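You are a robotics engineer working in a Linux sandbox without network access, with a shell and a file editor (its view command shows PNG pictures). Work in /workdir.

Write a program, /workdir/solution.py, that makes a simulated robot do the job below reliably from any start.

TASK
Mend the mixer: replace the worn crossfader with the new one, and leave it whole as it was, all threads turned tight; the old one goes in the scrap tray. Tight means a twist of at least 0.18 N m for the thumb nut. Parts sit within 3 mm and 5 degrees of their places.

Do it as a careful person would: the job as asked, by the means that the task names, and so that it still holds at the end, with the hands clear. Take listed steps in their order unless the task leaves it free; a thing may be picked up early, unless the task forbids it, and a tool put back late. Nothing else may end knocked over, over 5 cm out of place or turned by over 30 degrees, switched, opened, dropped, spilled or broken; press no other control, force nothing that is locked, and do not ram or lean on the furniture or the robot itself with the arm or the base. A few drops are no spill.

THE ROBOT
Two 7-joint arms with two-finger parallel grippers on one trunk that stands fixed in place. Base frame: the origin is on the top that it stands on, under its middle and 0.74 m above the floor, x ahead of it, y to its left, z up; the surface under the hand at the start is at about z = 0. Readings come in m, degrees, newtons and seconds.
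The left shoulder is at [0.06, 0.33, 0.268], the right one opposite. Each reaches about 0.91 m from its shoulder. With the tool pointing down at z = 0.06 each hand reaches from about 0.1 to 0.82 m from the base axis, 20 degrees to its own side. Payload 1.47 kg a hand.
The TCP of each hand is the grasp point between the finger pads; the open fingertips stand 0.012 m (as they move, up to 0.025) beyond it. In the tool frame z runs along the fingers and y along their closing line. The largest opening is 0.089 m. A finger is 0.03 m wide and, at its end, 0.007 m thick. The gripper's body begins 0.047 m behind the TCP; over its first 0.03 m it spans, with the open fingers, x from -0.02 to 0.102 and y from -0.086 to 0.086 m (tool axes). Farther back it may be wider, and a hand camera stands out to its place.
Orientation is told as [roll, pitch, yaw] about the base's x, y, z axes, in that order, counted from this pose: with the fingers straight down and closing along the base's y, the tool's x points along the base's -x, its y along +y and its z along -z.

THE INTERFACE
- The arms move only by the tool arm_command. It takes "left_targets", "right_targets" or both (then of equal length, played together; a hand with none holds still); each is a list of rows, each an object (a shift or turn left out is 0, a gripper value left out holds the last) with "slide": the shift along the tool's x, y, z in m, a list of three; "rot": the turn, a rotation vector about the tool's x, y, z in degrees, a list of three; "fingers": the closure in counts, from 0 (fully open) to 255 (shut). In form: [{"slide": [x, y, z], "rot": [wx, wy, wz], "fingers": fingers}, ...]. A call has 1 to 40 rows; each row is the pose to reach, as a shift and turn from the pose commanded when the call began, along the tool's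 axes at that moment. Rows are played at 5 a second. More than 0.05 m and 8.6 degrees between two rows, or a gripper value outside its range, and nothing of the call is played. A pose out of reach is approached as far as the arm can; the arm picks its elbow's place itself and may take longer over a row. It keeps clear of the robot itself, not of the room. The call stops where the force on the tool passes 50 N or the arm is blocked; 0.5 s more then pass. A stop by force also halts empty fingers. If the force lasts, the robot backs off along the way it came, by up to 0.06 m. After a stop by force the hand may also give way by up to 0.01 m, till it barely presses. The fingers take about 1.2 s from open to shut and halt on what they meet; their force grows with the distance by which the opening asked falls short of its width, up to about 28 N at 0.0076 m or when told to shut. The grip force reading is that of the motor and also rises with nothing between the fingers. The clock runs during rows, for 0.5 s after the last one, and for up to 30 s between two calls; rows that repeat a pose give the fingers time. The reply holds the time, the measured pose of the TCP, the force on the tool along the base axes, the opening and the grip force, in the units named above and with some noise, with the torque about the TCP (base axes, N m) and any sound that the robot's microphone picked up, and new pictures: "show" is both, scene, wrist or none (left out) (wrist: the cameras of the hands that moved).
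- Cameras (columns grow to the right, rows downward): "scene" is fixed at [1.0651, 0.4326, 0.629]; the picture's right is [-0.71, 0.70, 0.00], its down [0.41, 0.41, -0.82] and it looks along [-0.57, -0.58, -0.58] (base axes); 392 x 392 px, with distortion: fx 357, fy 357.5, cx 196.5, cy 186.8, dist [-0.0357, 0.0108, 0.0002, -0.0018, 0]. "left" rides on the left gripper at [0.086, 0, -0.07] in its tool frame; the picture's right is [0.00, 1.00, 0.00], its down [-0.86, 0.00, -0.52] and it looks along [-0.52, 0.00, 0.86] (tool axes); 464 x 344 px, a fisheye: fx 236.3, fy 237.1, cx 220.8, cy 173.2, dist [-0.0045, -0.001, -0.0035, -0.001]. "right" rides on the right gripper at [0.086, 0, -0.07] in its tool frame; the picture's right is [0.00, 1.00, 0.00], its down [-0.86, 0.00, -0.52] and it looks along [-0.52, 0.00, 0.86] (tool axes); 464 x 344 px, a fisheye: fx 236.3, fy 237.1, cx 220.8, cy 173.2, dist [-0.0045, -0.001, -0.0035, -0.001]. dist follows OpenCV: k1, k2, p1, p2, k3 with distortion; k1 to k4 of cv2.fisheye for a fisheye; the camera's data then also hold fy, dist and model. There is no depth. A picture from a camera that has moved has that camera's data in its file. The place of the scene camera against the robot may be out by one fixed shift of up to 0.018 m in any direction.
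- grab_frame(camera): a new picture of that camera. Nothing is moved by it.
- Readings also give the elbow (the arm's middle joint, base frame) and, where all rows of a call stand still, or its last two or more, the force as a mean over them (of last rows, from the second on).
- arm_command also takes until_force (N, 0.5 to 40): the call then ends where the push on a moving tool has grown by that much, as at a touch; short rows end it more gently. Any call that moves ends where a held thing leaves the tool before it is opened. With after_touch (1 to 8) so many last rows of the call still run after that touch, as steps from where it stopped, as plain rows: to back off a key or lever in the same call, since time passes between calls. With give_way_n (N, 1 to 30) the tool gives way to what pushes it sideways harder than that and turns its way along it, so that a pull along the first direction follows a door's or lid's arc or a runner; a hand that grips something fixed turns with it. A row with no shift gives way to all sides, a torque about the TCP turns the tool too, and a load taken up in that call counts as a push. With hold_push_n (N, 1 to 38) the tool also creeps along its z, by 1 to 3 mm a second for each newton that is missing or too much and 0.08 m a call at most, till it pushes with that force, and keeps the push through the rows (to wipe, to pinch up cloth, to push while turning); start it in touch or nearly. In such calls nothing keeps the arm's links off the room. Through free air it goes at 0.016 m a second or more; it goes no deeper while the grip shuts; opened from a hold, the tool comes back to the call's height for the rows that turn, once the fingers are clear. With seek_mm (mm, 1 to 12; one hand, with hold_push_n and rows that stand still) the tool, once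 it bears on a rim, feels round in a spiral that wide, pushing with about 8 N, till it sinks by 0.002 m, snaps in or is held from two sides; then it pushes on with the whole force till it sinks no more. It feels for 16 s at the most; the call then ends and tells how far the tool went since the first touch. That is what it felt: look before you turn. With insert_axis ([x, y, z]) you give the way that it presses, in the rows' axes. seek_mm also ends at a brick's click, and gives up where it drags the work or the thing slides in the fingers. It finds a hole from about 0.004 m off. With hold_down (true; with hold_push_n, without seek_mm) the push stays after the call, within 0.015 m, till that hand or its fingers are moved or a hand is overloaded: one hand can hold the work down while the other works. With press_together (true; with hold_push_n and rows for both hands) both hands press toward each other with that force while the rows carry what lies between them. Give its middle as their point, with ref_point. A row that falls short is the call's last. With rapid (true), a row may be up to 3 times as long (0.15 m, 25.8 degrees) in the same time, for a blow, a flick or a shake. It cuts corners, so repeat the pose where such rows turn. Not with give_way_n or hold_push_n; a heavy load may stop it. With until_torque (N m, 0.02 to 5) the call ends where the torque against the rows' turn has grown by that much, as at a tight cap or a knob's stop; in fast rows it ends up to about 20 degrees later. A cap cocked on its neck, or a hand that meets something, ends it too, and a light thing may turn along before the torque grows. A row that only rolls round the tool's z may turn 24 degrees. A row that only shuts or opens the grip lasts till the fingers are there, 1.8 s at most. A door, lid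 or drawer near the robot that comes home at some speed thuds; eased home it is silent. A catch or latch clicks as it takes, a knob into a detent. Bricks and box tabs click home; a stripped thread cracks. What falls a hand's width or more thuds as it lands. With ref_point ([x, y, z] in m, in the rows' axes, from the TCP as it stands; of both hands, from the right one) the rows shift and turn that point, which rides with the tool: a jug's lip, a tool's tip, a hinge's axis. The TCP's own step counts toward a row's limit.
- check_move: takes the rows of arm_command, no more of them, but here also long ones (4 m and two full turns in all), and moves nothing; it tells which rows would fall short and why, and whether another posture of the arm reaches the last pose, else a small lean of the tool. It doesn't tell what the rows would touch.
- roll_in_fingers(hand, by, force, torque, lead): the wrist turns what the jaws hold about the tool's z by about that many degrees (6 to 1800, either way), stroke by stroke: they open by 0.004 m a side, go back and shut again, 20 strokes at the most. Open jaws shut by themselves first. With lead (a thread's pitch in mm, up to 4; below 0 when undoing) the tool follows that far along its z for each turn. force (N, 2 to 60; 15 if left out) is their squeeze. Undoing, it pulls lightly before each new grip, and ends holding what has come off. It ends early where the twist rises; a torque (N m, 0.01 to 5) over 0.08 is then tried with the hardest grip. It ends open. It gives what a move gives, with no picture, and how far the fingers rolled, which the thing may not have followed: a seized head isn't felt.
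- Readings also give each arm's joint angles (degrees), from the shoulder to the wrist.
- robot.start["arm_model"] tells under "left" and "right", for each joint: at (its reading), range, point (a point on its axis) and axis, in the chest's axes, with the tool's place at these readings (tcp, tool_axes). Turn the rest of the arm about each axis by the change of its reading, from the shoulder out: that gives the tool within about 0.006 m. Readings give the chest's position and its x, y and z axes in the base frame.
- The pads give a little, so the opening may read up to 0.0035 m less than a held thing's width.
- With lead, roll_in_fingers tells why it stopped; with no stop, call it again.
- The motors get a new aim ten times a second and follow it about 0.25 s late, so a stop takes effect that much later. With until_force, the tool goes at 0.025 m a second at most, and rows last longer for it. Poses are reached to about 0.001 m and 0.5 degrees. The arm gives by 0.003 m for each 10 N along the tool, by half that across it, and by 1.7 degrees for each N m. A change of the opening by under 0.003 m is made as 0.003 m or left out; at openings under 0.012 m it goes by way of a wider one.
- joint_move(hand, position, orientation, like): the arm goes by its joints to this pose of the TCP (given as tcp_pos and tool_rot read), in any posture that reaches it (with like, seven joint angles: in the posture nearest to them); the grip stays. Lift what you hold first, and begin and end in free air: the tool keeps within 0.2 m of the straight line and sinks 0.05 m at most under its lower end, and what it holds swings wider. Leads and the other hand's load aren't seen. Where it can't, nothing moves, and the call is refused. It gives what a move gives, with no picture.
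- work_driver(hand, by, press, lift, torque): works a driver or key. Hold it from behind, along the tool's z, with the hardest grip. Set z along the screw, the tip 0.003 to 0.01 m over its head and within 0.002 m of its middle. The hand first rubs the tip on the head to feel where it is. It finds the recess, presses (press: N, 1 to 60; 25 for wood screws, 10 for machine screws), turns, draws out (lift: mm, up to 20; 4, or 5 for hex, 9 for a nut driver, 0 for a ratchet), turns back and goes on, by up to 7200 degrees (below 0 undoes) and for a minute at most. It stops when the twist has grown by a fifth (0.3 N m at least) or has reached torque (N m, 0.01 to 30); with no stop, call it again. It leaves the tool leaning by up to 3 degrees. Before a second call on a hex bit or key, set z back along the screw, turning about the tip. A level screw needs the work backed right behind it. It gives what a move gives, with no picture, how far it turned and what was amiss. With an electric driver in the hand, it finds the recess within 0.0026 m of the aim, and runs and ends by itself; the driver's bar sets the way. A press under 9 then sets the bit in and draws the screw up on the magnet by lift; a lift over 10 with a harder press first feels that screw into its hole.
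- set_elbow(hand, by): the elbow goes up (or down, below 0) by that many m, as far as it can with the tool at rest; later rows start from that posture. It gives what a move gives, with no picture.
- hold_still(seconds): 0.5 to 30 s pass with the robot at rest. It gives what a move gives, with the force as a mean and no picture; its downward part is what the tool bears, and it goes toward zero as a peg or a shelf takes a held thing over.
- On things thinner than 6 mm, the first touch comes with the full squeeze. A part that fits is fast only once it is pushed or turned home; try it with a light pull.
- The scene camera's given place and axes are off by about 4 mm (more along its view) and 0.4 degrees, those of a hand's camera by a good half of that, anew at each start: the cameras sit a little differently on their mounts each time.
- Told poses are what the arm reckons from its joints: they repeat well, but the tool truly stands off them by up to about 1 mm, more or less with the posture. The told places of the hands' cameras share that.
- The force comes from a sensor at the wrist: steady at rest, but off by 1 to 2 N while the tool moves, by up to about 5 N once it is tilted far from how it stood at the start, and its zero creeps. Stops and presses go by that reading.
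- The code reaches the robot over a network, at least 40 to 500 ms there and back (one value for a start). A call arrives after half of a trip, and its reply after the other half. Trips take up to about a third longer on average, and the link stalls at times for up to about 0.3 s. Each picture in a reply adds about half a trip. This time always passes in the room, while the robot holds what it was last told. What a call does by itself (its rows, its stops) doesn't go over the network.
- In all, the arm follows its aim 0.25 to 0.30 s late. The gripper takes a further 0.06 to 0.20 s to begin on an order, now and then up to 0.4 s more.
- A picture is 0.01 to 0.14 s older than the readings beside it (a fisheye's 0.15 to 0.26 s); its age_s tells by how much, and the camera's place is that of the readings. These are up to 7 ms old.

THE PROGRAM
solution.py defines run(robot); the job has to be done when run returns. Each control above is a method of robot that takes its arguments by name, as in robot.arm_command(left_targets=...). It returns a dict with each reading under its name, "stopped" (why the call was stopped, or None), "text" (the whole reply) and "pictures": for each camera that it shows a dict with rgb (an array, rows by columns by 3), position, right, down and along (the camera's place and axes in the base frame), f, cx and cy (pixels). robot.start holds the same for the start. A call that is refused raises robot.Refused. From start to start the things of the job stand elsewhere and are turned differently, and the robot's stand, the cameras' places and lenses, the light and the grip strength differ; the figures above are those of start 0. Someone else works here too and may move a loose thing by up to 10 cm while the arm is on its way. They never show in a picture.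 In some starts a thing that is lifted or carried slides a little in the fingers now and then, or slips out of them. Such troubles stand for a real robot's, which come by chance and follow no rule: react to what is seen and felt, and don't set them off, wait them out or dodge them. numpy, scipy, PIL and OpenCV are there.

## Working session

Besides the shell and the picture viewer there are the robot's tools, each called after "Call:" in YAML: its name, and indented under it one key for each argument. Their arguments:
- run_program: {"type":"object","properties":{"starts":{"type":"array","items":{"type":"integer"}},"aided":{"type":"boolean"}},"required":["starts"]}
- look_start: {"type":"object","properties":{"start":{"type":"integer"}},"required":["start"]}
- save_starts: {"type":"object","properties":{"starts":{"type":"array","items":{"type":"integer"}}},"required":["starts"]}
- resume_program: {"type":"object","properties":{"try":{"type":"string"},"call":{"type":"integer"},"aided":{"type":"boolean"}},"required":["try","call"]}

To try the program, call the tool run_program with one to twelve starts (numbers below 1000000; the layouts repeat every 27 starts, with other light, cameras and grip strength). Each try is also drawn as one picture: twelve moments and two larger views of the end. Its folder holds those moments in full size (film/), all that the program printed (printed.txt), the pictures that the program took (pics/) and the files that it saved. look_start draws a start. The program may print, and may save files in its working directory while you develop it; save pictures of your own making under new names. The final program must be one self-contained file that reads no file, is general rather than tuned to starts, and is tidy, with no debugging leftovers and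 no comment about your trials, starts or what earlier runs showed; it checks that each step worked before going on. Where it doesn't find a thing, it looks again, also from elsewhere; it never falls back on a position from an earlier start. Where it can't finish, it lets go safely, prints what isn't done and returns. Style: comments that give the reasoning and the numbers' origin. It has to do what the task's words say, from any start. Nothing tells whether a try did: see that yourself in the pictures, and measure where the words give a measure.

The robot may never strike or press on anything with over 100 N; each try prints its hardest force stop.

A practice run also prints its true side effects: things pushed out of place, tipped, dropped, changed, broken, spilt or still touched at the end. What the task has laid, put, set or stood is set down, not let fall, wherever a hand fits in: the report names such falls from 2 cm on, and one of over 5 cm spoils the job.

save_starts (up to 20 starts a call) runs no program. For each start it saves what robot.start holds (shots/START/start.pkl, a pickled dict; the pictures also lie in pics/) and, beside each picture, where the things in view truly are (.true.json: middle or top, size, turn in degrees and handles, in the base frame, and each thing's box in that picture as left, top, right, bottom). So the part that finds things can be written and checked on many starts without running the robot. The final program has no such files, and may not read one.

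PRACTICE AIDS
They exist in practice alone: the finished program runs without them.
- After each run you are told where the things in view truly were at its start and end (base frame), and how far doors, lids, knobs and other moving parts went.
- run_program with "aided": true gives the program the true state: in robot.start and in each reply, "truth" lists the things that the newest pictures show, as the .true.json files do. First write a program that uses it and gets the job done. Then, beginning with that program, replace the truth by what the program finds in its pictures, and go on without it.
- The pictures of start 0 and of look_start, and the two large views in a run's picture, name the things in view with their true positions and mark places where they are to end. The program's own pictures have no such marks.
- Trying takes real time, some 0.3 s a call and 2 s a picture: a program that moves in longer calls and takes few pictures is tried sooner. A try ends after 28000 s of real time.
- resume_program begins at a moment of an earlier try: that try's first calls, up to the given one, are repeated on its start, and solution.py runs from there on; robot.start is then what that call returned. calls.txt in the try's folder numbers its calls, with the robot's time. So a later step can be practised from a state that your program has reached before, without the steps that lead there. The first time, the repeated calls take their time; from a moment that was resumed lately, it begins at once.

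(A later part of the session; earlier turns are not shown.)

```bash
cd /workdir && cat dev/src/f_scene.py
```

```text
# ------------------------------------------------------- knowing the scene, moving in it

HIGH = 380  # a hand at this height passes over the leaflet, the tallest thing on the table
# Where a hand looks over the table from: x, y to its own side, and the tool's tilt.
OUTLOOKS = (570, 360, 22), (450, 220, 0), (570, 160, 22)


class OutOfSight(Trouble):
    """A hand cannot bring its camera near enough."""


class Scene:
    """Where everything is, how to look at it, and how to get a hand there."""

    def __init__(self, robot):
        self.robot = robot
        self.arms = {side: Arm(robot, side) for side in SHOULDER}
        self.tints = {name: table_tint(p['rgb']) for name, p in robot.start['pictures'].items()}
        self.caps = [Cap('crossfader cap', 'red', at(*SOCKET, 86.5, 90))]
        self.caps += [Cap('channel fader cap', 'black', at(x, y, 86.5)) for x, y in CHANNELS]
        self.nuts = [Nut('thumb nut', 'brass', at(x, y, DECK + 7.5)) for x, y in STUDS]
        self.plate = Plate('fader plate', 'shade', PLATE_SEAT)
        self.worn = Fader('worn crossfader', 'brown', at(*SOCKET, BOARD + 11))
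        self.new = Fader('new crossfader', 'blue', self.worn.seat)
        self.new.fitted = False
        self.parts = [*self.caps, *self.nuts, self.plate, self.worn, self.new]
        self.mixer = self.tray = self.block = self.leaflet = None
        self.overviews = [self.view(name, picture) for name, picture in robot.start['pictures'].items()]
        self.walls, self.room = {}, STAND + TABLE
        self.failures = 0  # of the step in hand
        self.find_walls(self.overviews)

    def other(self, arm):
        return self.arms['right' if arm.side == 'left' else 'left']

    def set_mixer(self, T):
        self.mixer = T
        for part in self.parts:
            if part.fitted:
                part.T = T @ part.seat

    def things(self, *without):
        """What stands about, less the given parts and those in a hand."""
        without += tuple(arm.held for arm in self.arms.values())
        fixed = ((MIXER, self.mixer), (TRAY, self.tray), (BLOCK, self.block), (LEAFLET, self.leaflet))
        loose = [(part.shape, part.T) for part in self.parts if part not in without]
        return union(shape.moved(T) for shape, T in (*fixed, *loose) if T is not None)

    def obstacles(self, *without):
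        return self.things(*without) + self.room

    # ---- moving

    def workable(self, arm, grip, T, obstacles, lift=30):
        """Can the hand come along its fingers to a part at T, close on it, and lift it?"""
        T = T @ grip.tool
        return (arm.reaches(T) and all(arm.reaches(U, slack=7) for U in (raised(T, lift), backed(T, 34)))
                and all(arm.posture(backed(T, back)).shape(width).gap(obstacles) > 0.5
                        for back, width in ((0, grip.opening), (0, grip.width), (34, grip.opening))))

    def route(self, arm, goal):
        """Rows that take a hand to the goal and keep clear of everything, or None."""
        obstacles, start = self.obstacles() + self.other(arm).shape(), arm.aim
        load = arm.held.shape.moved(inv(arm.grip.tool)) if arm.held else Shape()

        def room(T):
            posture = Posture(arm.side, T)
            if not FOLDED - 10 < posture.stretch < REACH + 10 or posture.room < -15:
                return -99
            return (posture.shape(arm.width) + load.moved(T)).gap(obstacles)

        def leg(A, B, step):
            twist = arm.posture(A).spin - arm.posture(B).spin
            return line(A, B, step, twist) if np.abs(A - B).max() > 0.01 else []

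        def way(stops):  # the arm lags, so each corner is held for a row
            legs = [leg(A, B, 28 if arm.held else 42) for A, B in zip(stops, stops[1:])]
            return [T for poses in legs for T in poses + poses[-1:]][:-1]

        def clear(*stops):
            poses = [T for A, B in zip(stops, stops[1:]) for T in leg(A, B, 7)]
            while poses:
                gap = room(poses[-1])  # near its ends a way cannot have more room than they have
                if gap < min([12] + [there - 3 for end, there in ends if apart(poses[-1], end) < 45]):
                    return False
                del poses[-int(np.clip(gap / 7, 1, 5)):]
            return True

        def over(T, level):  # drawn in towards the shoulder where it would be out of reach
            T = raised(T, level - T[2, 3])
            inward = unit((SHOULDER[arm.side] - T[:3, 3]) * (1, 1, 0))
            return pose(inward * 1.3 * max(Posture(arm.side, T).stretch - REACH - 5, 0)) @ T

        ends = [(T, room(T)) for T in (start, goal)]
        if ends[1][1] < 0:
            return None
        heights = np.array([start[2, 3], goal[2, 3]])
        if arm.held and np.ptp(heights) > 40:  # it keeps low while it can: what slips then stays near
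            before, after = np.maximum(heights, heights.min() + 15)
            for T in leg(start, goal, 20)[::1 if before > after else -1]:
                stops = (start, over(start, before), over(T, before),
                         over(T, after), over(goal, after), goal)
                if clear(*stops):
                    return way(stops)
        for level in heights.max() + np.array([0, 20, 45, 80, 130, 190, 260]):  # up, across and down
            stops = start, over(start, level), over(goal, level), goal
            if clear(*stops):
                return way(stops)
        # Else branches grow from both ends, backwards and ever higher, until two can be joined.
        chance, trees = np.random.default_rng(0), ([[start]], [[goal]])
        for k in range(1000):
            tree = trees[k % 2]
            branch = tree[int(len(tree) * chance.random() ** 2)]
            T = (pose(chance.normal((0, 0, 30), 50)) @ backed(branch[-1], chance.uniform(0, 120))
                 @ turn(chance.normal(0, 8, 3)))
            T[2, 3] = min(T[2, 3], heights.max() + 100 + k / 2)
            if Posture(arm.side, T).possible(slack=7) and clear(branch[-1], T):
                tree.append(branch + [T])
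                for other in trees[1 - k % 2][:1] + trees[1 - k % 2][-4:]:
                    head, tail = (other, tree[-1]) if k % 2 else (tree[-1], other)
                    if clear(head[-1], tail[-1]):
                        return way(head + tail[::-1])
        return None

    def travel(self, arm, goal, opening=None):
        """Takes a hand to a pose, with the fingers at the narrower of their two openings."""
        if opening is not None and opening < arm.width - 3:
            arm.play([opening])
        path = self.route(arm, goal)
        if path is None and not self.other(arm).held and self.retire(self.other(arm)):
            path = self.route(arm, goal)
        if path is None:
            if not (self.other(arm).held or arm.held):
                arm.unreachable.append(goal)
            raise Trouble(f'no free way for the {arm.side} hand')
        stopped = arm.follow(path, self.walls[arm.side])
        if stopped or norm(rotvec(inv(goal) @ arm.T)) > 6:
            if norm(arm.force) < 4:  # it keeps clear of the robot's own body by rules of its own
                arm.unreachable.append(goal)
            raise Trouble(f'the {arm.side} hand did not get where it was sent')
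        if apart(arm.T, goal) > 3:
            arm.move(goal)
        if opening is not None and opening > arm.width + 3:
            arm.play([opening])

    def retire(self, arm, first=True):
        """Takes a hand high up to its own side; tells whether it had to move."""
        y = min(self.walls[arm.side] - 150, 500) * arm.sign
        rest = pose((480, y, HIGH)) @ tool_axes(180)
        if arm.pressing:
            arm.pressing = False
            arm.move(raised(arm.T, 25), 8)
        if apart(arm.T, rest) < 10:
            return False
        path = self.route(arm, rest)
        if path is None and first and self.retire(self.other(arm), False):
            path = self.route(arm, rest)
        if path is None or arm.follow(path, self.walls[arm.side]):
            raise Trouble(f'the {arm.side} hand cannot draw back')
        arm.unwind(70)
        return True

    def use(self, arm):
        """Gives one hand the table to itself."""
        if not (self.other(arm).pressing or self.other(arm).held):
            self.retire(self.other(arm))
        if arm.pressing:
            self.retire(arm)
        return arm

    # ---- looking

    def view(self, camera, picture=None):
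        picture = picture or self.robot.grab_frame(camera=camera)['pictures'][camera]
        mount = self.arms[camera].mount if camera in self.arms else np.eye(4)
        body = STAND + union(arm.shape() for arm in self.arms.values())
        return View(picture, mount, self.tints[camera], body)

    def look(self, arm, point, distance, like=None, slant=0):
        """Takes a picture of a point, the tool turned as much like `like` as it can.

        Shiny faces glare when seen from straight above; slant keeps the camera off that line.
        """
        like = arm.aim if like is None else like
        width = arm.width if arm.held or arm.width > 30 else 36  # shut fingers hide the middle
        obstacles, options = self.obstacles(), []
        for axes in [pose(axes=like[:3, :3])] + [
                tool_axes(yaw, tilt) for yaw in range(0, 360, 15) for tilt in (0, 15, 30, 45)]:
            sights = [(abs(down - 24) + abs(side) / 2, turn((side, -down, 0))[:3, 2])
                      for down in (8, 16, 24, 32) for side in (0, 22, -22)]
            sights = [sight for sight in sights if slant <= angle(apply(axes, sight[1]), -Z) < 40]
            sights.sort(key=lambda sight: sight[0])
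            for (cost, sight), more in product(sights[:3], (0, 40, 90)):
                T = pose(point - apply(axes, CAMERA + (distance + more) * sight)) @ axes
                options.append((cost + norm(rotvec(inv(like) @ T)) + more, T))
        options = [(cost + arm.posture(T).effort() / 3, T) for cost, T in options if arm.reaches(T)]
        for _, T in sorted(options, key=lambda option: option[0]):
            if arm.posture(T).shape(width).gap(obstacles) > 20:
                self.travel(arm, T, None if arm.held else width)
                return self.view(arm.side)
        raise OutOfSight(f'the {arm.side} hand cannot get a view')

    def nearest(self, point):
        return min(self.arms.values(), key=lambda arm: norm(point[:2] - SHOULDER[arm.side][:2]))

    def overview(self, outlook):
        """Pictures of the whole table: from each hand, high over its side, and the fixed camera."""
        x, y, tilt = OUTLOOKS[outlook % len(OUTLOOKS)]
        views = []
        for arm in self.arms.values():
            if not arm.held:
                T = pose((x, arm.sign * y, HIGH)) @ tool_axes(180 - arm.sign * 10, tilt)
                self.travel(arm, T, OPEN)
                views.append(self.view(arm.side))
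        return views + [self.view('scene')]

    def survey(self):
        """Finds all that stands on the table, to a centimetre or so."""
        for arm in self.arms.values():
            x, y, z = arm.aim[:3, 3]
            arm.move(pose((np.clip(480 - x, 0, 60), 0, max(HIGH - z, 0))) @ arm.aim, 40)
            arm.move(pose((max(x, 480), np.clip(y, -420, 420), max(z, HIGH)), arm.aim[:3, :3]), 40)
            # The last joint starts near its stop; from its middle every way round is open.
            arm.play([arm.aim @ turn(Z, by) for by in sweep_yaws(0, arm.sign * arm.joints[6], ROW_ROLL)])
            arm.unwind(15)
        for outlook, least in enumerate((1.9, 1.9, 1.3)):  # a clear sight scores 0.5 to 1 a view
            self.overviews += self.overview(outlook)
            if self.find_things(self.overviews, least):
                first = self.nearest(apply(self.mixer, (*SOCKET, 0)))
                self.calibrate(first)
                return self.calibrate(self.other(first))
        raise GiveUp('the mixer, the tray and the new crossfader were not all to be seen')

    def find_walls(self, views):
        """70 mm beyond each end of the table is a wall, evenly shaded, or another table."""
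        for side, arm in self.arms.items():
            ys = np.arange(460, 1000, 10)
            votes = plan_view(views, ['table'], np.arange(150, 650, 20), arm.sign * ys, 0, Shape())
            end = ys[np.cumsum(votes['table'].sum(0)).argmax()]
            beyond = np.array([(x, arm.sign * (end + 70), z)
                               for x in range(0, 900, 30) for z in range(0, 300, 20)])
            shades = np.concatenate([view.read('shade', beyond)[view.sees(beyond)] for view in views])
            varied = len(shades) > 20 and np.ptp(np.percentile(shades, (10, 90))) > 0.6
            self.walls[side] = end + (300 if varied else 50)
            self.room += box((-1000, 2000), arm.sign * np.array([end + 50, 2000]),
                             (0, 250 if varied else 2000), spacing=3000)

    def find_things(self, views, least):
        """Tells whether all that the job needs was found with at least that score."""
        def best(pattern, step, yaws, least=least):
            score, T = sweep(views, pattern, (450, 0), 600, step, yaws, things=known, count=1)[0]
            return T if score > least else None

        known = Shape()
        self.leaflet = best(LEAFLET_PATTERN, 10, np.arange(0, 360, 4), 0)
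        mixer = best(CLOSED_PATTERN, 8, np.arange(0, 360, 5))
        if mixer is None:
            return False
        self.set_mixer(mixer)
        known = MIXER.moved(mixer) + LEAFLET.moved(self.leaflet)
        self.tray = best(TRAY_PATTERN, 6, np.arange(0, 180, 6))
        self.block = best(BLOCK_PATTERN, 6, np.arange(0, 180, 10), 0.8)
        new = best(self.new.pattern, 6, np.arange(0, 180, 15))
        if new is not None:
            self.new.T = self.new.lying(*new[:3, 3], yaw_of(new), self.new.rests[0])
        return self.tray is not None and new is not None

    def fit_mixer(self, views, T, **options):
        outline = (lambda view, T: CLOSED_EDGES) if self.plate.fitted else open_edges
        on_it = MIXER + union(part.shape.moved(part.seat) for part in self.parts if part.fitted)
        return fit(views, outline, T, things=on_it.moved, **options)

    def find_mixer(self, views, radius, **options):
        """Searches about the mixer's last place; gives its pose and the camera's correction."""
        pattern = CLOSED_PATTERN if self.plate.fitted else OPEN_PATTERN
        yaws = yaw_of(self.mixer) + np.arange(-radius, radius + 1, 6) / 3
        for _, T in sweep(views, pattern, self.mixer[:3, 3], radius, 4, yaws, count=2):
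            T, share, count, mount = self.fit_mixer(views, T, radii=(12, 8, 6, 4, 2.5, 2, 2), **options)
            if share > 0.5 and count > 40:
                return T, mount
        return None, None

    def calibrate(self, arm):
        """Learns how the camera sits on this hand, from the mixer seen from several sides."""
        middle = apply(self.mixer, (0, -45, DECK))
        facing = 180 + np.degrees(np.arctan2(*(middle - SHOULDER[arm.side])[1::-1]))
        views = [self.look(self.use(arm), middle, 215, tool_axes(facing + yaw))
                 for yaw in (75, 0, -75)]
        T, mount = self.find_mixer(views, 120, mount=True)
        if T is None:
            raise Trouble('the mixer is not to be made out')
        if self.other(arm).calibrated and apart(T, self.mixer) < 6:
            # The nearer hand has had the better look; both are to agree on the mixer's place.
            T, _, _, mount = self.fit_mixer(views, self.mixer, mount=True,
                                            spread=(0.1, 0.1, 0, 0, 0, 0.1))
        arm.mount, arm.calibrated = arm.mount @ mount, True
        self.set_mixer(T)
        self.overviews += views

    def mixer_in_sight(self, arm):
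        """Fits the mixer to what the hand sees from where it is; tells whether that worked."""
        T, share, count, _ = self.fit_mixer([self.view(arm.side)], self.mixer,
                                            spread=(2, 2, 0, 0, 0, 0.7), radii=(6, 4, 2.5, 2))
        if (share > 0.5 and count > 25) or (share > 0.35 and count > 55):  # glare hides some edges
            self.set_mixer(T)
            return True
        return False

    def locate_mixer(self, arm, like=None):
        for distance in (200, 300):
            view = self.look(self.use(arm), apply(self.mixer, (0, -55, DECK)), distance, like)
            T, share, count, _ = self.fit_mixer([view], self.mixer)
            if share < 0.5 or count < 50:
                T, _ = self.find_mixer([view], 130)
            if T is not None:
                return self.set_mixer(T)
        raise Trouble('the mixer is not to be made out')

    def locate_tray(self, arm):
        """Looks where the tray was last, then from higher up, then over the whole table."""
        def found(views, radius):
            score, T = sweep(views, TRAY_PATTERN, self.tray[:3, 3], radius, max(3, radius / 100),
                             np.arange(0, 180, 4), things=known, count=1)[0]
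            if score > 0.3:
                self.tray = T
            return score > 0.65

        known = MIXER.moved(self.mixer) + LEAFLET.moved(self.leaflet)
        like = tool_axes(70 * self.failures) if self.failures > 1 else None
        if not any(found([self.look(arm, self.tray[:3, 3], far, like)], 140) for far in (250, 380)):
            found(self.overview(self.failures), 600)
            raise Trouble('the scrap tray is not to be made out')

    def floor_at(self, point):
        """The height of what a loose part would lie on there."""
        def within(T, length, width):
            return T is not None and np.all(np.abs(apply(inv(T), point)[:2]) < (length / 2, width / 2))

        if within(self.mixer, 200, 270):
            return DECK if self.plate.fitted or apply(inv(self.mixer), point)[1] > 11 else BOARD
        return TRAY_FLOOR if within(self.tray, 150, 110) else 14 if within(self.block, 100, 50) else 0

    def fallen(self, part, T):
        """Where a part would come to lie from T, if it did not bounce."""
        rest = part.rest_of(T)
        return part.lying(*T[:2, 3], self.floor_at(T[:3, 3]), yaw_of(T @ inv(rest)), rest)

    def claimed(self, part, T):
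        """Is the room for a small part at T taken by something else, that may look like it?"""
        seated = self.plate.fitted and norm((T - self.mixer @ part.seat)[:2, 3]) < 6
        return not (part.large or seated) and self.things(part).depth(T[None, :3, 3])[0] < 3

    def candidates(self, part, views, centre, radius):
        """Where the views show something like the part that is no other known thing, best first."""
        others = [p for p in self.parts if p is not part and (p.fitted or p.settled)]
        known = (LEAFLET.moved(self.leaflet) + MIXER.moved(self.mixer)
                 + union(p.shape.moved(p.T) for p in others))
        found = []
        for floor in {0, DECK, DECK if self.plate.fitted else BOARD}:
            for score, T in part.search(views, centre, radius, floor, known):
                T = raised(T, self.floor_at(T[:3, 3]) - floor)
                if abs(T[2, 3] - floor) < 15 and not self.claimed(part, raised(T, 8)):
                    found.append((score - part.doubt(T), T))
        return [T for _, T in sorted(found, key=lambda item: -item[0])]

    def recognise(self, part, views, starts, spread=(6, 6, 0, 0, 0, 25), radii=(9, 6, 4, 2.5, 2.5)):
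        """Fits the part from each starting pose; gives the best as (score, pose)."""
        things, results = self.things(part), [(0, None)]
        for start in starts:
            # Two views may disagree by 2 mm, which a small part's outline would not bear.
            T, share, count, _ = fit(views, part.outline, start, part.edge, spread, lambda T: things,
                                     radii, mount=len(views) > 1 and not part.large, within=1.4)
            marks = [part.marks(view, T) for view in views]
            if count > (30 if part.large else 12) and not self.claimed(part, T):
                # It is likelier to lie as it was left; a cap on its side may look the same both ways.
                likelier = 0.08 * (start is part.T) + 0.01 * T[:3, 2] @ part.T[:3, 2]
                results.append((share + max(marks, key=abs) + likelier - part.doubt(T), T))
        return max(results, key=lambda result: result[0])

    def recognise_level(self, part, views, place):
        """Tries the likeliest spots near a place, with the part on each of its faces."""
        yaws = (0, 180) if part.large else (0, 45, 90, 135)
        results = [self.recognise(part, views, [part.T] * part.settled)]
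        for k, T in enumerate(self.candidates(part, views, place, 60)[:5]):
            if k < 2 or max(score for score, _ in results) < part.sure:
                starts = [part.lying(*T[:3, 3], yaw_of(T) + yaw, rest)
                          for rest, yaw in product(part.rests + part.leans, yaws)]
                results.append(self.recognise(part, views, starts))
        return max(results, key=lambda result: result[0])

    def recognise_leaning(self, part, views, place):
        """For a part that has fallen on or against something; two views tell its height."""
        found = [sweep(views, part.pattern, place, 80, 4, np.arange(0, 180, 8), floor, count=1)[0]
                 for floor in range(0, 101, 10)]
        T = max(found, key=lambda item: item[0])[1]
        leans = np.vstack([(0, 0), circle(0, 0, 20, 4), circle(0, 0, 40, 8)])
        starts = [T @ turn((*lean, 0)) @ part.lying(0, 0, 0, yaw, rest)
                  for lean, rest, yaw in product(leans, part.rests, (0, 180))]
        score, T = self.recognise(part, views, starts, (12,) * 6, (24, 16, 12, 9, 6, 4, 2.5, 2.5))
        if T is None or (MIXER.moved(self.mixer) + TABLE).depth(T[None, :3, 3])[0] < -3:
            return 0, None
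        level = self.fallen(part, T)
        return score, level if apart(T, level) < 6 and angle(T[2, :3], level[2, :3]) < 12 else T

    def inspect(self, part, arm, place, like, slant):
        """Looks closely at a place; gives the part's best fit there as (score, pose)."""
        distance = part.distance
        if self.failures > 1:  # from another side and height, with other shadows
            like, distance = tool_axes(70 * self.failures), distance + 25 * ((self.failures - 1) % 3)
        views = [self.look(self.use(arm), place, distance, like, slant)]
        score, T = self.recognise(part, views, [part.T] * part.settled)
        if score < part.sure:
            score, T = self.recognise_level(part, views, place)
            if score > 0.4 or part.large:  # one view tells neither its height nor which way round
                place = T[:3, 3] if score > 0.4 else place
                aside = 100 if arm.posture(arm.aim).spin > 0 else -100
                views.append(self.look(arm, place, distance, turn(Z, aside) @ arm.aim, slant))
                score, T = self.recognise_level(part, views, place)
        if score < part.sure and part.large:
            better, leaning = self.recognise_leaning(part, views, place)
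            score, T = (better, leaning) if better > score + 0.15 else (score, T)
        return score, T

    def find(self, part, arm, like=None):
        """Looks where the part was last, then farther and farther about, until a sight convinces."""
        def sights():
            yield self.inspect(part, arm, last, like, 21)
            yield from suspects([self.look(arm, last, 330, like, 21)], last, 250)
            for outlook in range(len(OUTLOOKS)):
                yield from suspects(self.overview(outlook), (450, 0), 600)

        def suspects(views, centre, radius):
            places = [T[:3, 3] + 10 * Z for T in self.candidates(part, views, centre, radius)]
            for place in [p for p in places if all(norm(p - q) > 20 for q in inspected)][:3]:
                inspected.append(place)
                with suppress(OutOfSight):
                    yield self.inspect(part, self.nearest(place), place, like, 28)

        last, inspected, best, found = part.T[:3, 3], [], part.enough, None
        for score, T in sights():
            if score > best:  # false sights reach 0.75, but hardly just where it was left
                best, found = score, T
                if score > 0.8 or (part.settled and apart(T, part.T) < 15 and not part.doubt(T)):
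                    break
        if found is None:
            raise Trouble(f'the {part.name} is not to be found')
        part.T, part.settled = part.likeliest(found), True

    def check_hold(self, arm):
        """Sees whether the plate has slid in the fingers: along them, across, or by turning."""
        part, view = arm.held, self.view(arm.side)
        view.T = inv(arm.T) @ view.T
        view.screen = gripper_shape(round(arm.width))
        T, share, count, _ = fit([view], part.outline, inv(arm.grip.tool), part.colour,
                                 spread=(3, 0.5, 3, 0.3, 4, 0.5))
        if share > 0.6 and count > 20:
            arm.grip.tool = inv(T)
            part.T = arm.T @ T
```

```bash
cd /workdir && cat dev/src/d_things.py
```

```text
# ------------------------------------------------------------------------ the things
# Sizes were measured in calibrated pictures. The mixer's frame has its origin on the table
# under its middle; x runs along the crossfader and y towards the knobs.

KNOBS = [(x, y) for x in (-62, 62) for y in (39.4, 70.3, 101.2)]
STUDS = [(-76, -92), (76, -92)]
CHANNELS = [(-46, -26), (46, -26)]
SOCKET = (0, -90)
BOARD, PANEL, DECK = 46, 74, 75  # heights of the circuit board, the knobs' panel, the plate
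PLATE_SEAT = at(0, -62, DECK - 1.5)

# The faders' levers are 2 mm thin, but are drawn as thick as a finger so that none can be overlooked.
MIXER = union(
    [box((-100, 100), (-135, 135), (0, BOARD), spacing=30),
     box((-100, 100), (11, 135), (BOARD, PANEL), spacing=30),
     box((-100, 100), (-135, -131), (BOARD, 72), spacing=30)]
    + [box((x, 0.96 * x), (-135, 11), (BOARD, 72), spacing=30) for x in (-100, 100)]
    + [block((x, y, 82), (13, 13, 16)) for x, y in KNOBS]
    + [block((x, y, 59), (15, 17, 26)) + block((x, y, 77), (5, 5, 11)) for x, y in STUDS]
    + [block((x, y, 57), (15.5, 64, 23)) + block((x, y, 78), (7, 8, 18)) for x, y in CHANNELS]
    + [block((x, SOCKET[1], 53), (6, 26, 14)) for x in (-40, 40)])

PLATE_EDGES = np.vstack(
    [edges(corners(0, 0, 200, 146), 1.5), edges(corners(0, -28, 52, 4)[::-1], 1.5, 4)]
    + [edges(corners(x, y + 62, 4, 52)[::-1], 1.5, 4) for x, y in CHANNELS])
KNOB_EDGES = np.vstack([edges(circle(x, y, 6.3, 8), 90) for x, y in KNOBS])
CLOSED_EDGES = np.vstack([KNOB_EDGES, PLATE_EDGES + np.r_[PLATE_SEAT[:3, 3], 0, 0, 0]])
INSIDE_EDGES = np.vstack([KNOB_EDGES] + [edges(circle(x, y, 8.4, 6, 30), 72, 4) for x, y in STUDS]
                         + [edges(corners(x, y, 15.5, 64), 68.5, 4) for x, y in CHANNELS])
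WALL_EDGES = np.vstack([edges([(-95, 5), (95, 5), (95, -131), (-95, -131)], 72, skip=[0]),
                        edges([(-100, 5), (-100, -135), (100, -135), (100, 5)], 72, skip=[3]),
                        edges([(-94, 11), (94, 11)], PANEL, skip=[1])])


def open_edges(view, T):
    """Of the case's rims only those show well that have a dark face in view below them."""
    towards = unit(apply(inv(T), view.T[:3, 3]) - WALL_EDGES[:, :3])
    facing = (towards * np.cross(WALL_EDGES[:, 3:], Z)).sum(1) > 0.1
    return np.vstack([INSIDE_EDGES, WALL_EDGES[facing]])


PANEL_PATTERN = [('plain', 75, patch((-90, 90), (20, 125), 22), 1.5),
                 ('light', 75, patch((-90, 90), (20, 125), 22), -2.5),
                 ('light', 90, np.array(KNOBS), 0.6),
                 ('light', 75, border(224, 294, 30), -1),
                 ('table', 40, border(290, 360, 40), 1.5)]
CLOSED_PATTERN = PANEL_PATTERN + [
    ('plain', 75, patch((-92, 92), (-127, 3), 20), 1.5),
    ('light', 75, patch((-92, 92), (-127, 3), 20), 2.5),
    ('brass', 85, np.vstack([circle(x, y, 7, 4) for x, y in STUDS]), 1)]
OPEN_PATTERN = PANEL_PATTERN + [
    ('light', 70, np.array(list(product((-46, 46), range(-52, 1, 13)))), 1),
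    ('brass', 70, np.array(STUDS), 0.5),
    ('plain', 46, patch((-60, 60), (-110, -60), 20), -1),
    ('light', 70, border(194, 264, 25), -1.5)]

TRAY = union([box((-75, 75), (-55, 55), (0, 4), spacing=30)]
             + [box((x, x), (-55, 55), (0, 28), pad=3, spacing=30) for x in (-73, 73)]
             + [box((-75, 75), (y, y), (0, 28), pad=3, spacing=30) for y in (-53, 53)])
TRAY_FLOOR = 4
TRAY_PATTERN = [('red', 30, border(140, 100, 14), 2), ('red', 30, border(110, 70, 18), 1),
                ('red', 30, border(168, 128, 16), -2)]
BLOCK = box((-50, 50), (-25, 25), (0, 12), pad=2, spacing=30)
BLOCK_PATTERN = [('brown', 14, patch((-44, 44), (-19, 19), 11), 3),
                 ('brown', 14, border(118, 68, 14), -2), ('table', 0, border(140, 90, 20), 1)]
# The leaflet is a sheet of 420 x 297 that leans back by 27 degrees on a prop.
LEAFLET = (box((-210, 210), (0, 4), (0, 297), pad=12, spacing=60).moved(at(0, -96) @ turn(X, -27))
           + box((-210, 210), (0, 96), (0, 170), pad=12, spacing=60))
LEAFLET_PATTERN = [('table', 0, patch((-200, 200), (-112, -112), 25), 1),
                   ('table', 0, patch((-200, 200), (-150, -150), 25), 0.5)]
for height in (10, 70, 130, 190, 250):
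    sheet = (height * 0.51 - 96,) * 2
    LEAFLET_PATTERN += [('paper', height, patch((-200, 200), sheet, 25), 0.5),
                        ('table', height, patch((-200, 200), sheet, 40), -0.3),
                        ('paper', height, patch((-228, 228), sheet, 456), -0.3)]


TABLE = box((-1000, 2000), (-1500, 1500), (-200, 0), spacing=3000)
TILTS = (0, 8, -8, 16, -16, 24, -24, 32, -32)


class Grip:
    """A way to hold a part: the tool's pose in the part's frame, and the width it reads."""

    def __init__(self, tool, width, tilt, opening, plan=None):
        self.tool, self.width, self.tilt, self.opening = tool, width, tilt, min(opening, OPEN)
        self.plan = plan or self  # the grip as it was meant, which all choices go by

    def swung(self, by):
        """The part's axes once the hand has tilted by that much more."""
        return pose(axes=(tool_axes(0, self.tilt + by) @ inv(self.tool))[:3, :3])


class Part:
    """Something to take off or put on. Its frame lies in the middle of its main body.

    half: half that body's size. inset: how far above its bottom the fingers end.
    entry: how far above its seat it first meets what it fits on.
    """
    rests, leans = [np.eye(4)], []  # how it can be set down, and how else it may come to lie
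    yaws = (0, 180)  # the turns that leave it the same
    distance = 150  # for a close look
    sure, enough = 0.65, 0.55  # scores from which no other pose need be tried, and one is believed
    large = False
    rounding = 0  # how much smaller its outline looks than its box

    def __init__(self, name, colour, seat):
        self.name, self.colour, self.seat = name, colour, seat
        self.edge = 'dark' if colour == 'black' else colour
        self.T, self.fitted = None, True
        self.settled = False  # it was set down, or seen closely, at T
        self.misses = []  # poses where it was seen but, since it was last held, could not be got

    @property
    def toppled(self):
        """Does it lie so that no grip from above can put it on its seat?"""
        return self.T[2, 2] < 0.7

    def doubt(self, T):
        return 0.1 * sum(apart(T, U) < 15 for U in self.misses)

    def span(self, axis):
        """The width and the middle that the fingers find along one of its axes."""
        return 2 * np.abs(axis) @ self.half, np.zeros(3)

    def rest_of(self, T):
        return max(self.rests, key=lambda rest: rest[2, :3] @ T[2, :3])

    def likeliest(self, T):
        """Of the poses that look just like T, the one with the same side up and ahead as before."""
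        before = self.T[:3, :3] * [[1], [1], [3]]
        return max((T @ turn(Z, yaw) for yaw in self.yaws), key=lambda U: np.sum(U[:3, :3] * before))

    def lying(self, x, y, floor, yaw, rest):
        return at(x, y, floor - self.shape.moved(rest).bottom(), yaw) @ rest

    def advance(self, rest):
        """Tilted, the 30 mm wide finger dips a corner; moved on by this, it covers more."""
        return 12

    def grip(self, rest, yaw, tilt, shift=None):
        """With a shift, for cramped places, the fingers open less and stand that far aside."""
        axes, lean = tool_axes(yaw, tilt), np.sin(np.radians(tilt))
        width, middle = self.span((inv(rest) @ axes)[:3, 1])
        low = self.inset - np.abs(rest[2, :3]) @ self.half + 15 * abs(lean)
        aside = shift or self.advance(rest) * lean
        tip = apply(rest, middle) + Z * low + aside * tool_axes(yaw)[:3, 0]
        return Grip(inv(rest) @ backed(pose(tip) @ axes, tip_length(width)), width, tilt,
                    width + (14 if shift is None else 8))

    def grip_yaws(self, T):
        return 0, 90, 180, 270

    def grips(self, T, shifts=(None,)):
        """A tilted finger's raised corner would miss the part, so it is never shifted over it."""
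        tilts = TILTS if None in shifts else TILTS + (37, -37)  # at 40 the hand meets the table
        return [self.grip(self.rest_of(T), yaw, tilt, shift)
                for yaw, tilt, shift in product(self.grip_yaws(T), tilts, shifts)
                if tilt * (shift or 0) >= -80]

    def vertices(self, T):
        return np.array(list(product((-1, 1), repeat=3))) * (self.half - self.rounding)

    def outline(self, view, T):
        vertices = self.vertices(T)
        uv = view.project(apply(T, vertices)).astype(np.float32)
        return edges(vertices[cv2.convexHull(uv, clockwise=True, returnPoints=False)[:, 0]], step=2.5)

    def search(self, views, centre, radius, floor, things):
        """Places on a level where it may lie, as (score, pose)."""
        if self.large:
            step, yaws = max(2, radius / 100), np.arange(0, 360, 8)
            least, found = 0.25, sweep(views, self.pattern, centre, radius, step, yaws, floor, things, 5)
        else:
            least, found = 0.5, islands(views, self.edge, centre, radius, floor, things, 12)
        return [(score, T) for score, T in found if score > least]

    def marks(self, view, T):
        """How well the marks that tell its ends apart agree with a pose."""
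        return 0


class Cap(Part):
    half, inset, entry, rounding, sure = np.array([11, 7, 8.5]), 2.5, 9, 0.6, 0.9
    shape = block((0, 0, 0), 2 * half, spacing=8)
    rests = [turn(X, a) for a in (0, 90, 180, 270)] + [turn(Y, a) for a in (90, 270)]

    def advance(self, rest):
        """Held by the finger's middle, it has the least way to fall once it is swung upright."""
        return 12 * (rest[2, 2] > 0.7)

    def marks(self, view, T):
        """A white line runs along its top."""
        line, *sides = (apply(T, [(x, y, 8.5) for x in range(-7, 8, 2)]) for y in (0, -3.5, 3.5))
        if T[:3, 2] @ unit(view.T[:3, 3] - T[:3, 3]) < 0.25 or not view.sees(line).all():
            return 0
        brighter = view.read('shade', line) - np.maximum(*(view.read('shade', side) for side in sides))
        return np.clip(np.median(brighter) - 0.15, -0.15, 0.3)


class Nut(Part):
    """A twelve-sided disc, 10 mm thick, on a collar."""
    half, inset, entry, sure = np.array([12.4, 12.4, 7.5]), 2.5, 8, 0.85
    shape = block((0, 0, 2.5), (24.8, 24.8, 10), spacing=9) + block((0, 0, -5), (14.4, 14.4, 5))
    rests = [turn(X, a) for a in (0, 90, 180, 270)]
    leans = [turn(X, 38), turn(X, -38)]  # on the rims of both disc and collar
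    climb, thread = 0.8 / 360, 6 * 360  # per degree; the stud holds six turns
    undone = 0  # degrees from tight

    def tool_at(self, grip, yaw, more=0):
        """The tool's pose on the nut as it stands on its thread, or when undone by more."""
        return raised(self.T, max(self.undone + more, 0) * self.climb) @ turn(Z, yaw) @ grip.tool

    def advance(self, rest):
        return 13 * (abs(rest[2, 2]) > 0.7)  # on its edge it is tall enough

    def grip_yaws(self, T):
        return range(0, 360, 30 if abs(T[2, 2]) > 0.7 else 90)

    def span(self, axis):
        return (15 if abs(axis[2]) > 0.7 else 24.8), np.zeros(3)

    def vertices(self, T):
        """Lying flat, only the disc's upper face is lit well enough to be seen."""
        rings = [(12.5, 7.5), (12.5, -2.5), (7.2, -7.5)]
        if abs(T[2, 2]) > 0.9:
            rings = [rings[int(T[2, 2] < 0)]]
        return np.array([(x, y, z) for radius, z in rings for x, y in circle(0, 0, radius, 24)])

    def marks(self, view, T):
        """Its hole is dark, and the collar sets that off from the middle of the outline."""
        facing = T[:3, 2] @ unit(view.T[:3, 3] - T[:3, 3])
        if abs(facing) < 0.3:
            return 0.1
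        end = 7.5 * np.sign(facing)
        hole, rim = (view.read('shade', apply(T, np.c_[circle(0, 0, radius), np.full(12, end)]))
                     for radius in (0.6, 3.6))
        return np.clip(0.3 * (np.sort(rim)[1] - hole.mean()), -0.15, 0.3)


class Plate(Part):
    half, inset, entry = np.array([100, 73, 1.5]), 10.5, 15
    shape = block((0, 0, 0), 2 * half, spacing=20) + box((-5, 5), (10, 60), (1.5, 25))
    yaws, distance, large = (0,), 230, True
    pattern = [('plain', 3, patch((-92, 92), (-65, 65), 22), 2),
               ('light', 3, patch((-92, 92), (-65, 65), 22), 1),
               ('plain', 3, border(222, 168, 20), -2),
               ('light', 15, patch((0, 0), (15, 55), 10), -0.7)]

    def span(self, axis):
        return 10, np.array([0, 24, 0])  # the handle's end nearest to the plate's middle

    def grip_yaws(self, T):
        return 90, 270

    def outline(self, view, T):
        return PLATE_EDGES


class Fader(Part):
    half, inset, entry = np.array([38, 9, 11]), 5, 16
    shape = union([block((0, 0, 0), 2 * half, spacing=10), box((-4, 4), (-3.5, 3.5), (11, 29.5))]
                  + [block((x, 0, -14.25), (4, 4, 6.5)) for x in (-22, 22)])
    rests = [turn(X, 90), np.eye(4), turn(X, 270)]
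    distance, large, sure, enough = 180, True, 0.95, 0.75
    toppled = False  # the hands can turn it over between them

    def span(self, axis):
        if abs(axis[2]) > 0.7:  # from between its pins to the lever's tip
            return 40.5, Z * 9.25
        return super().span(axis)

    def grip(self, rest, yaw, tilt, shift=None):
        grip = super().grip(rest, yaw, tilt, shift)
        if grip.width == 40.5:  # the fingers go deeper, for the thin lever, and keep between the pins
            grip = super().grip(rest, yaw, tilt, shift and 0)
            grip.tool = inv(rest) @ raised(rest @ grip.tool, -3)
        return grip

    @property
    def pattern(self):
        return [(self.colour, 14, patch((-32, 32), (-5, 5), 8), 2),
                (self.colour, 14, border(98, 50, 12), -1.5)]

    def marks(self, view, T):
        """The grey lever stands on one side, two brass pins on the other."""
        lever = view.read('plain', apply(T, [(x, 0, z) for x in (-2, 0, 2) for z in (19, 22, 25, 28)]))
        pins = view.read('brass', apply(T, [(x, 0, z) for x in (-22, 22) for z in (-14, -16)]))
        return 0.3 * (lever.mean() + pins.mean())
```

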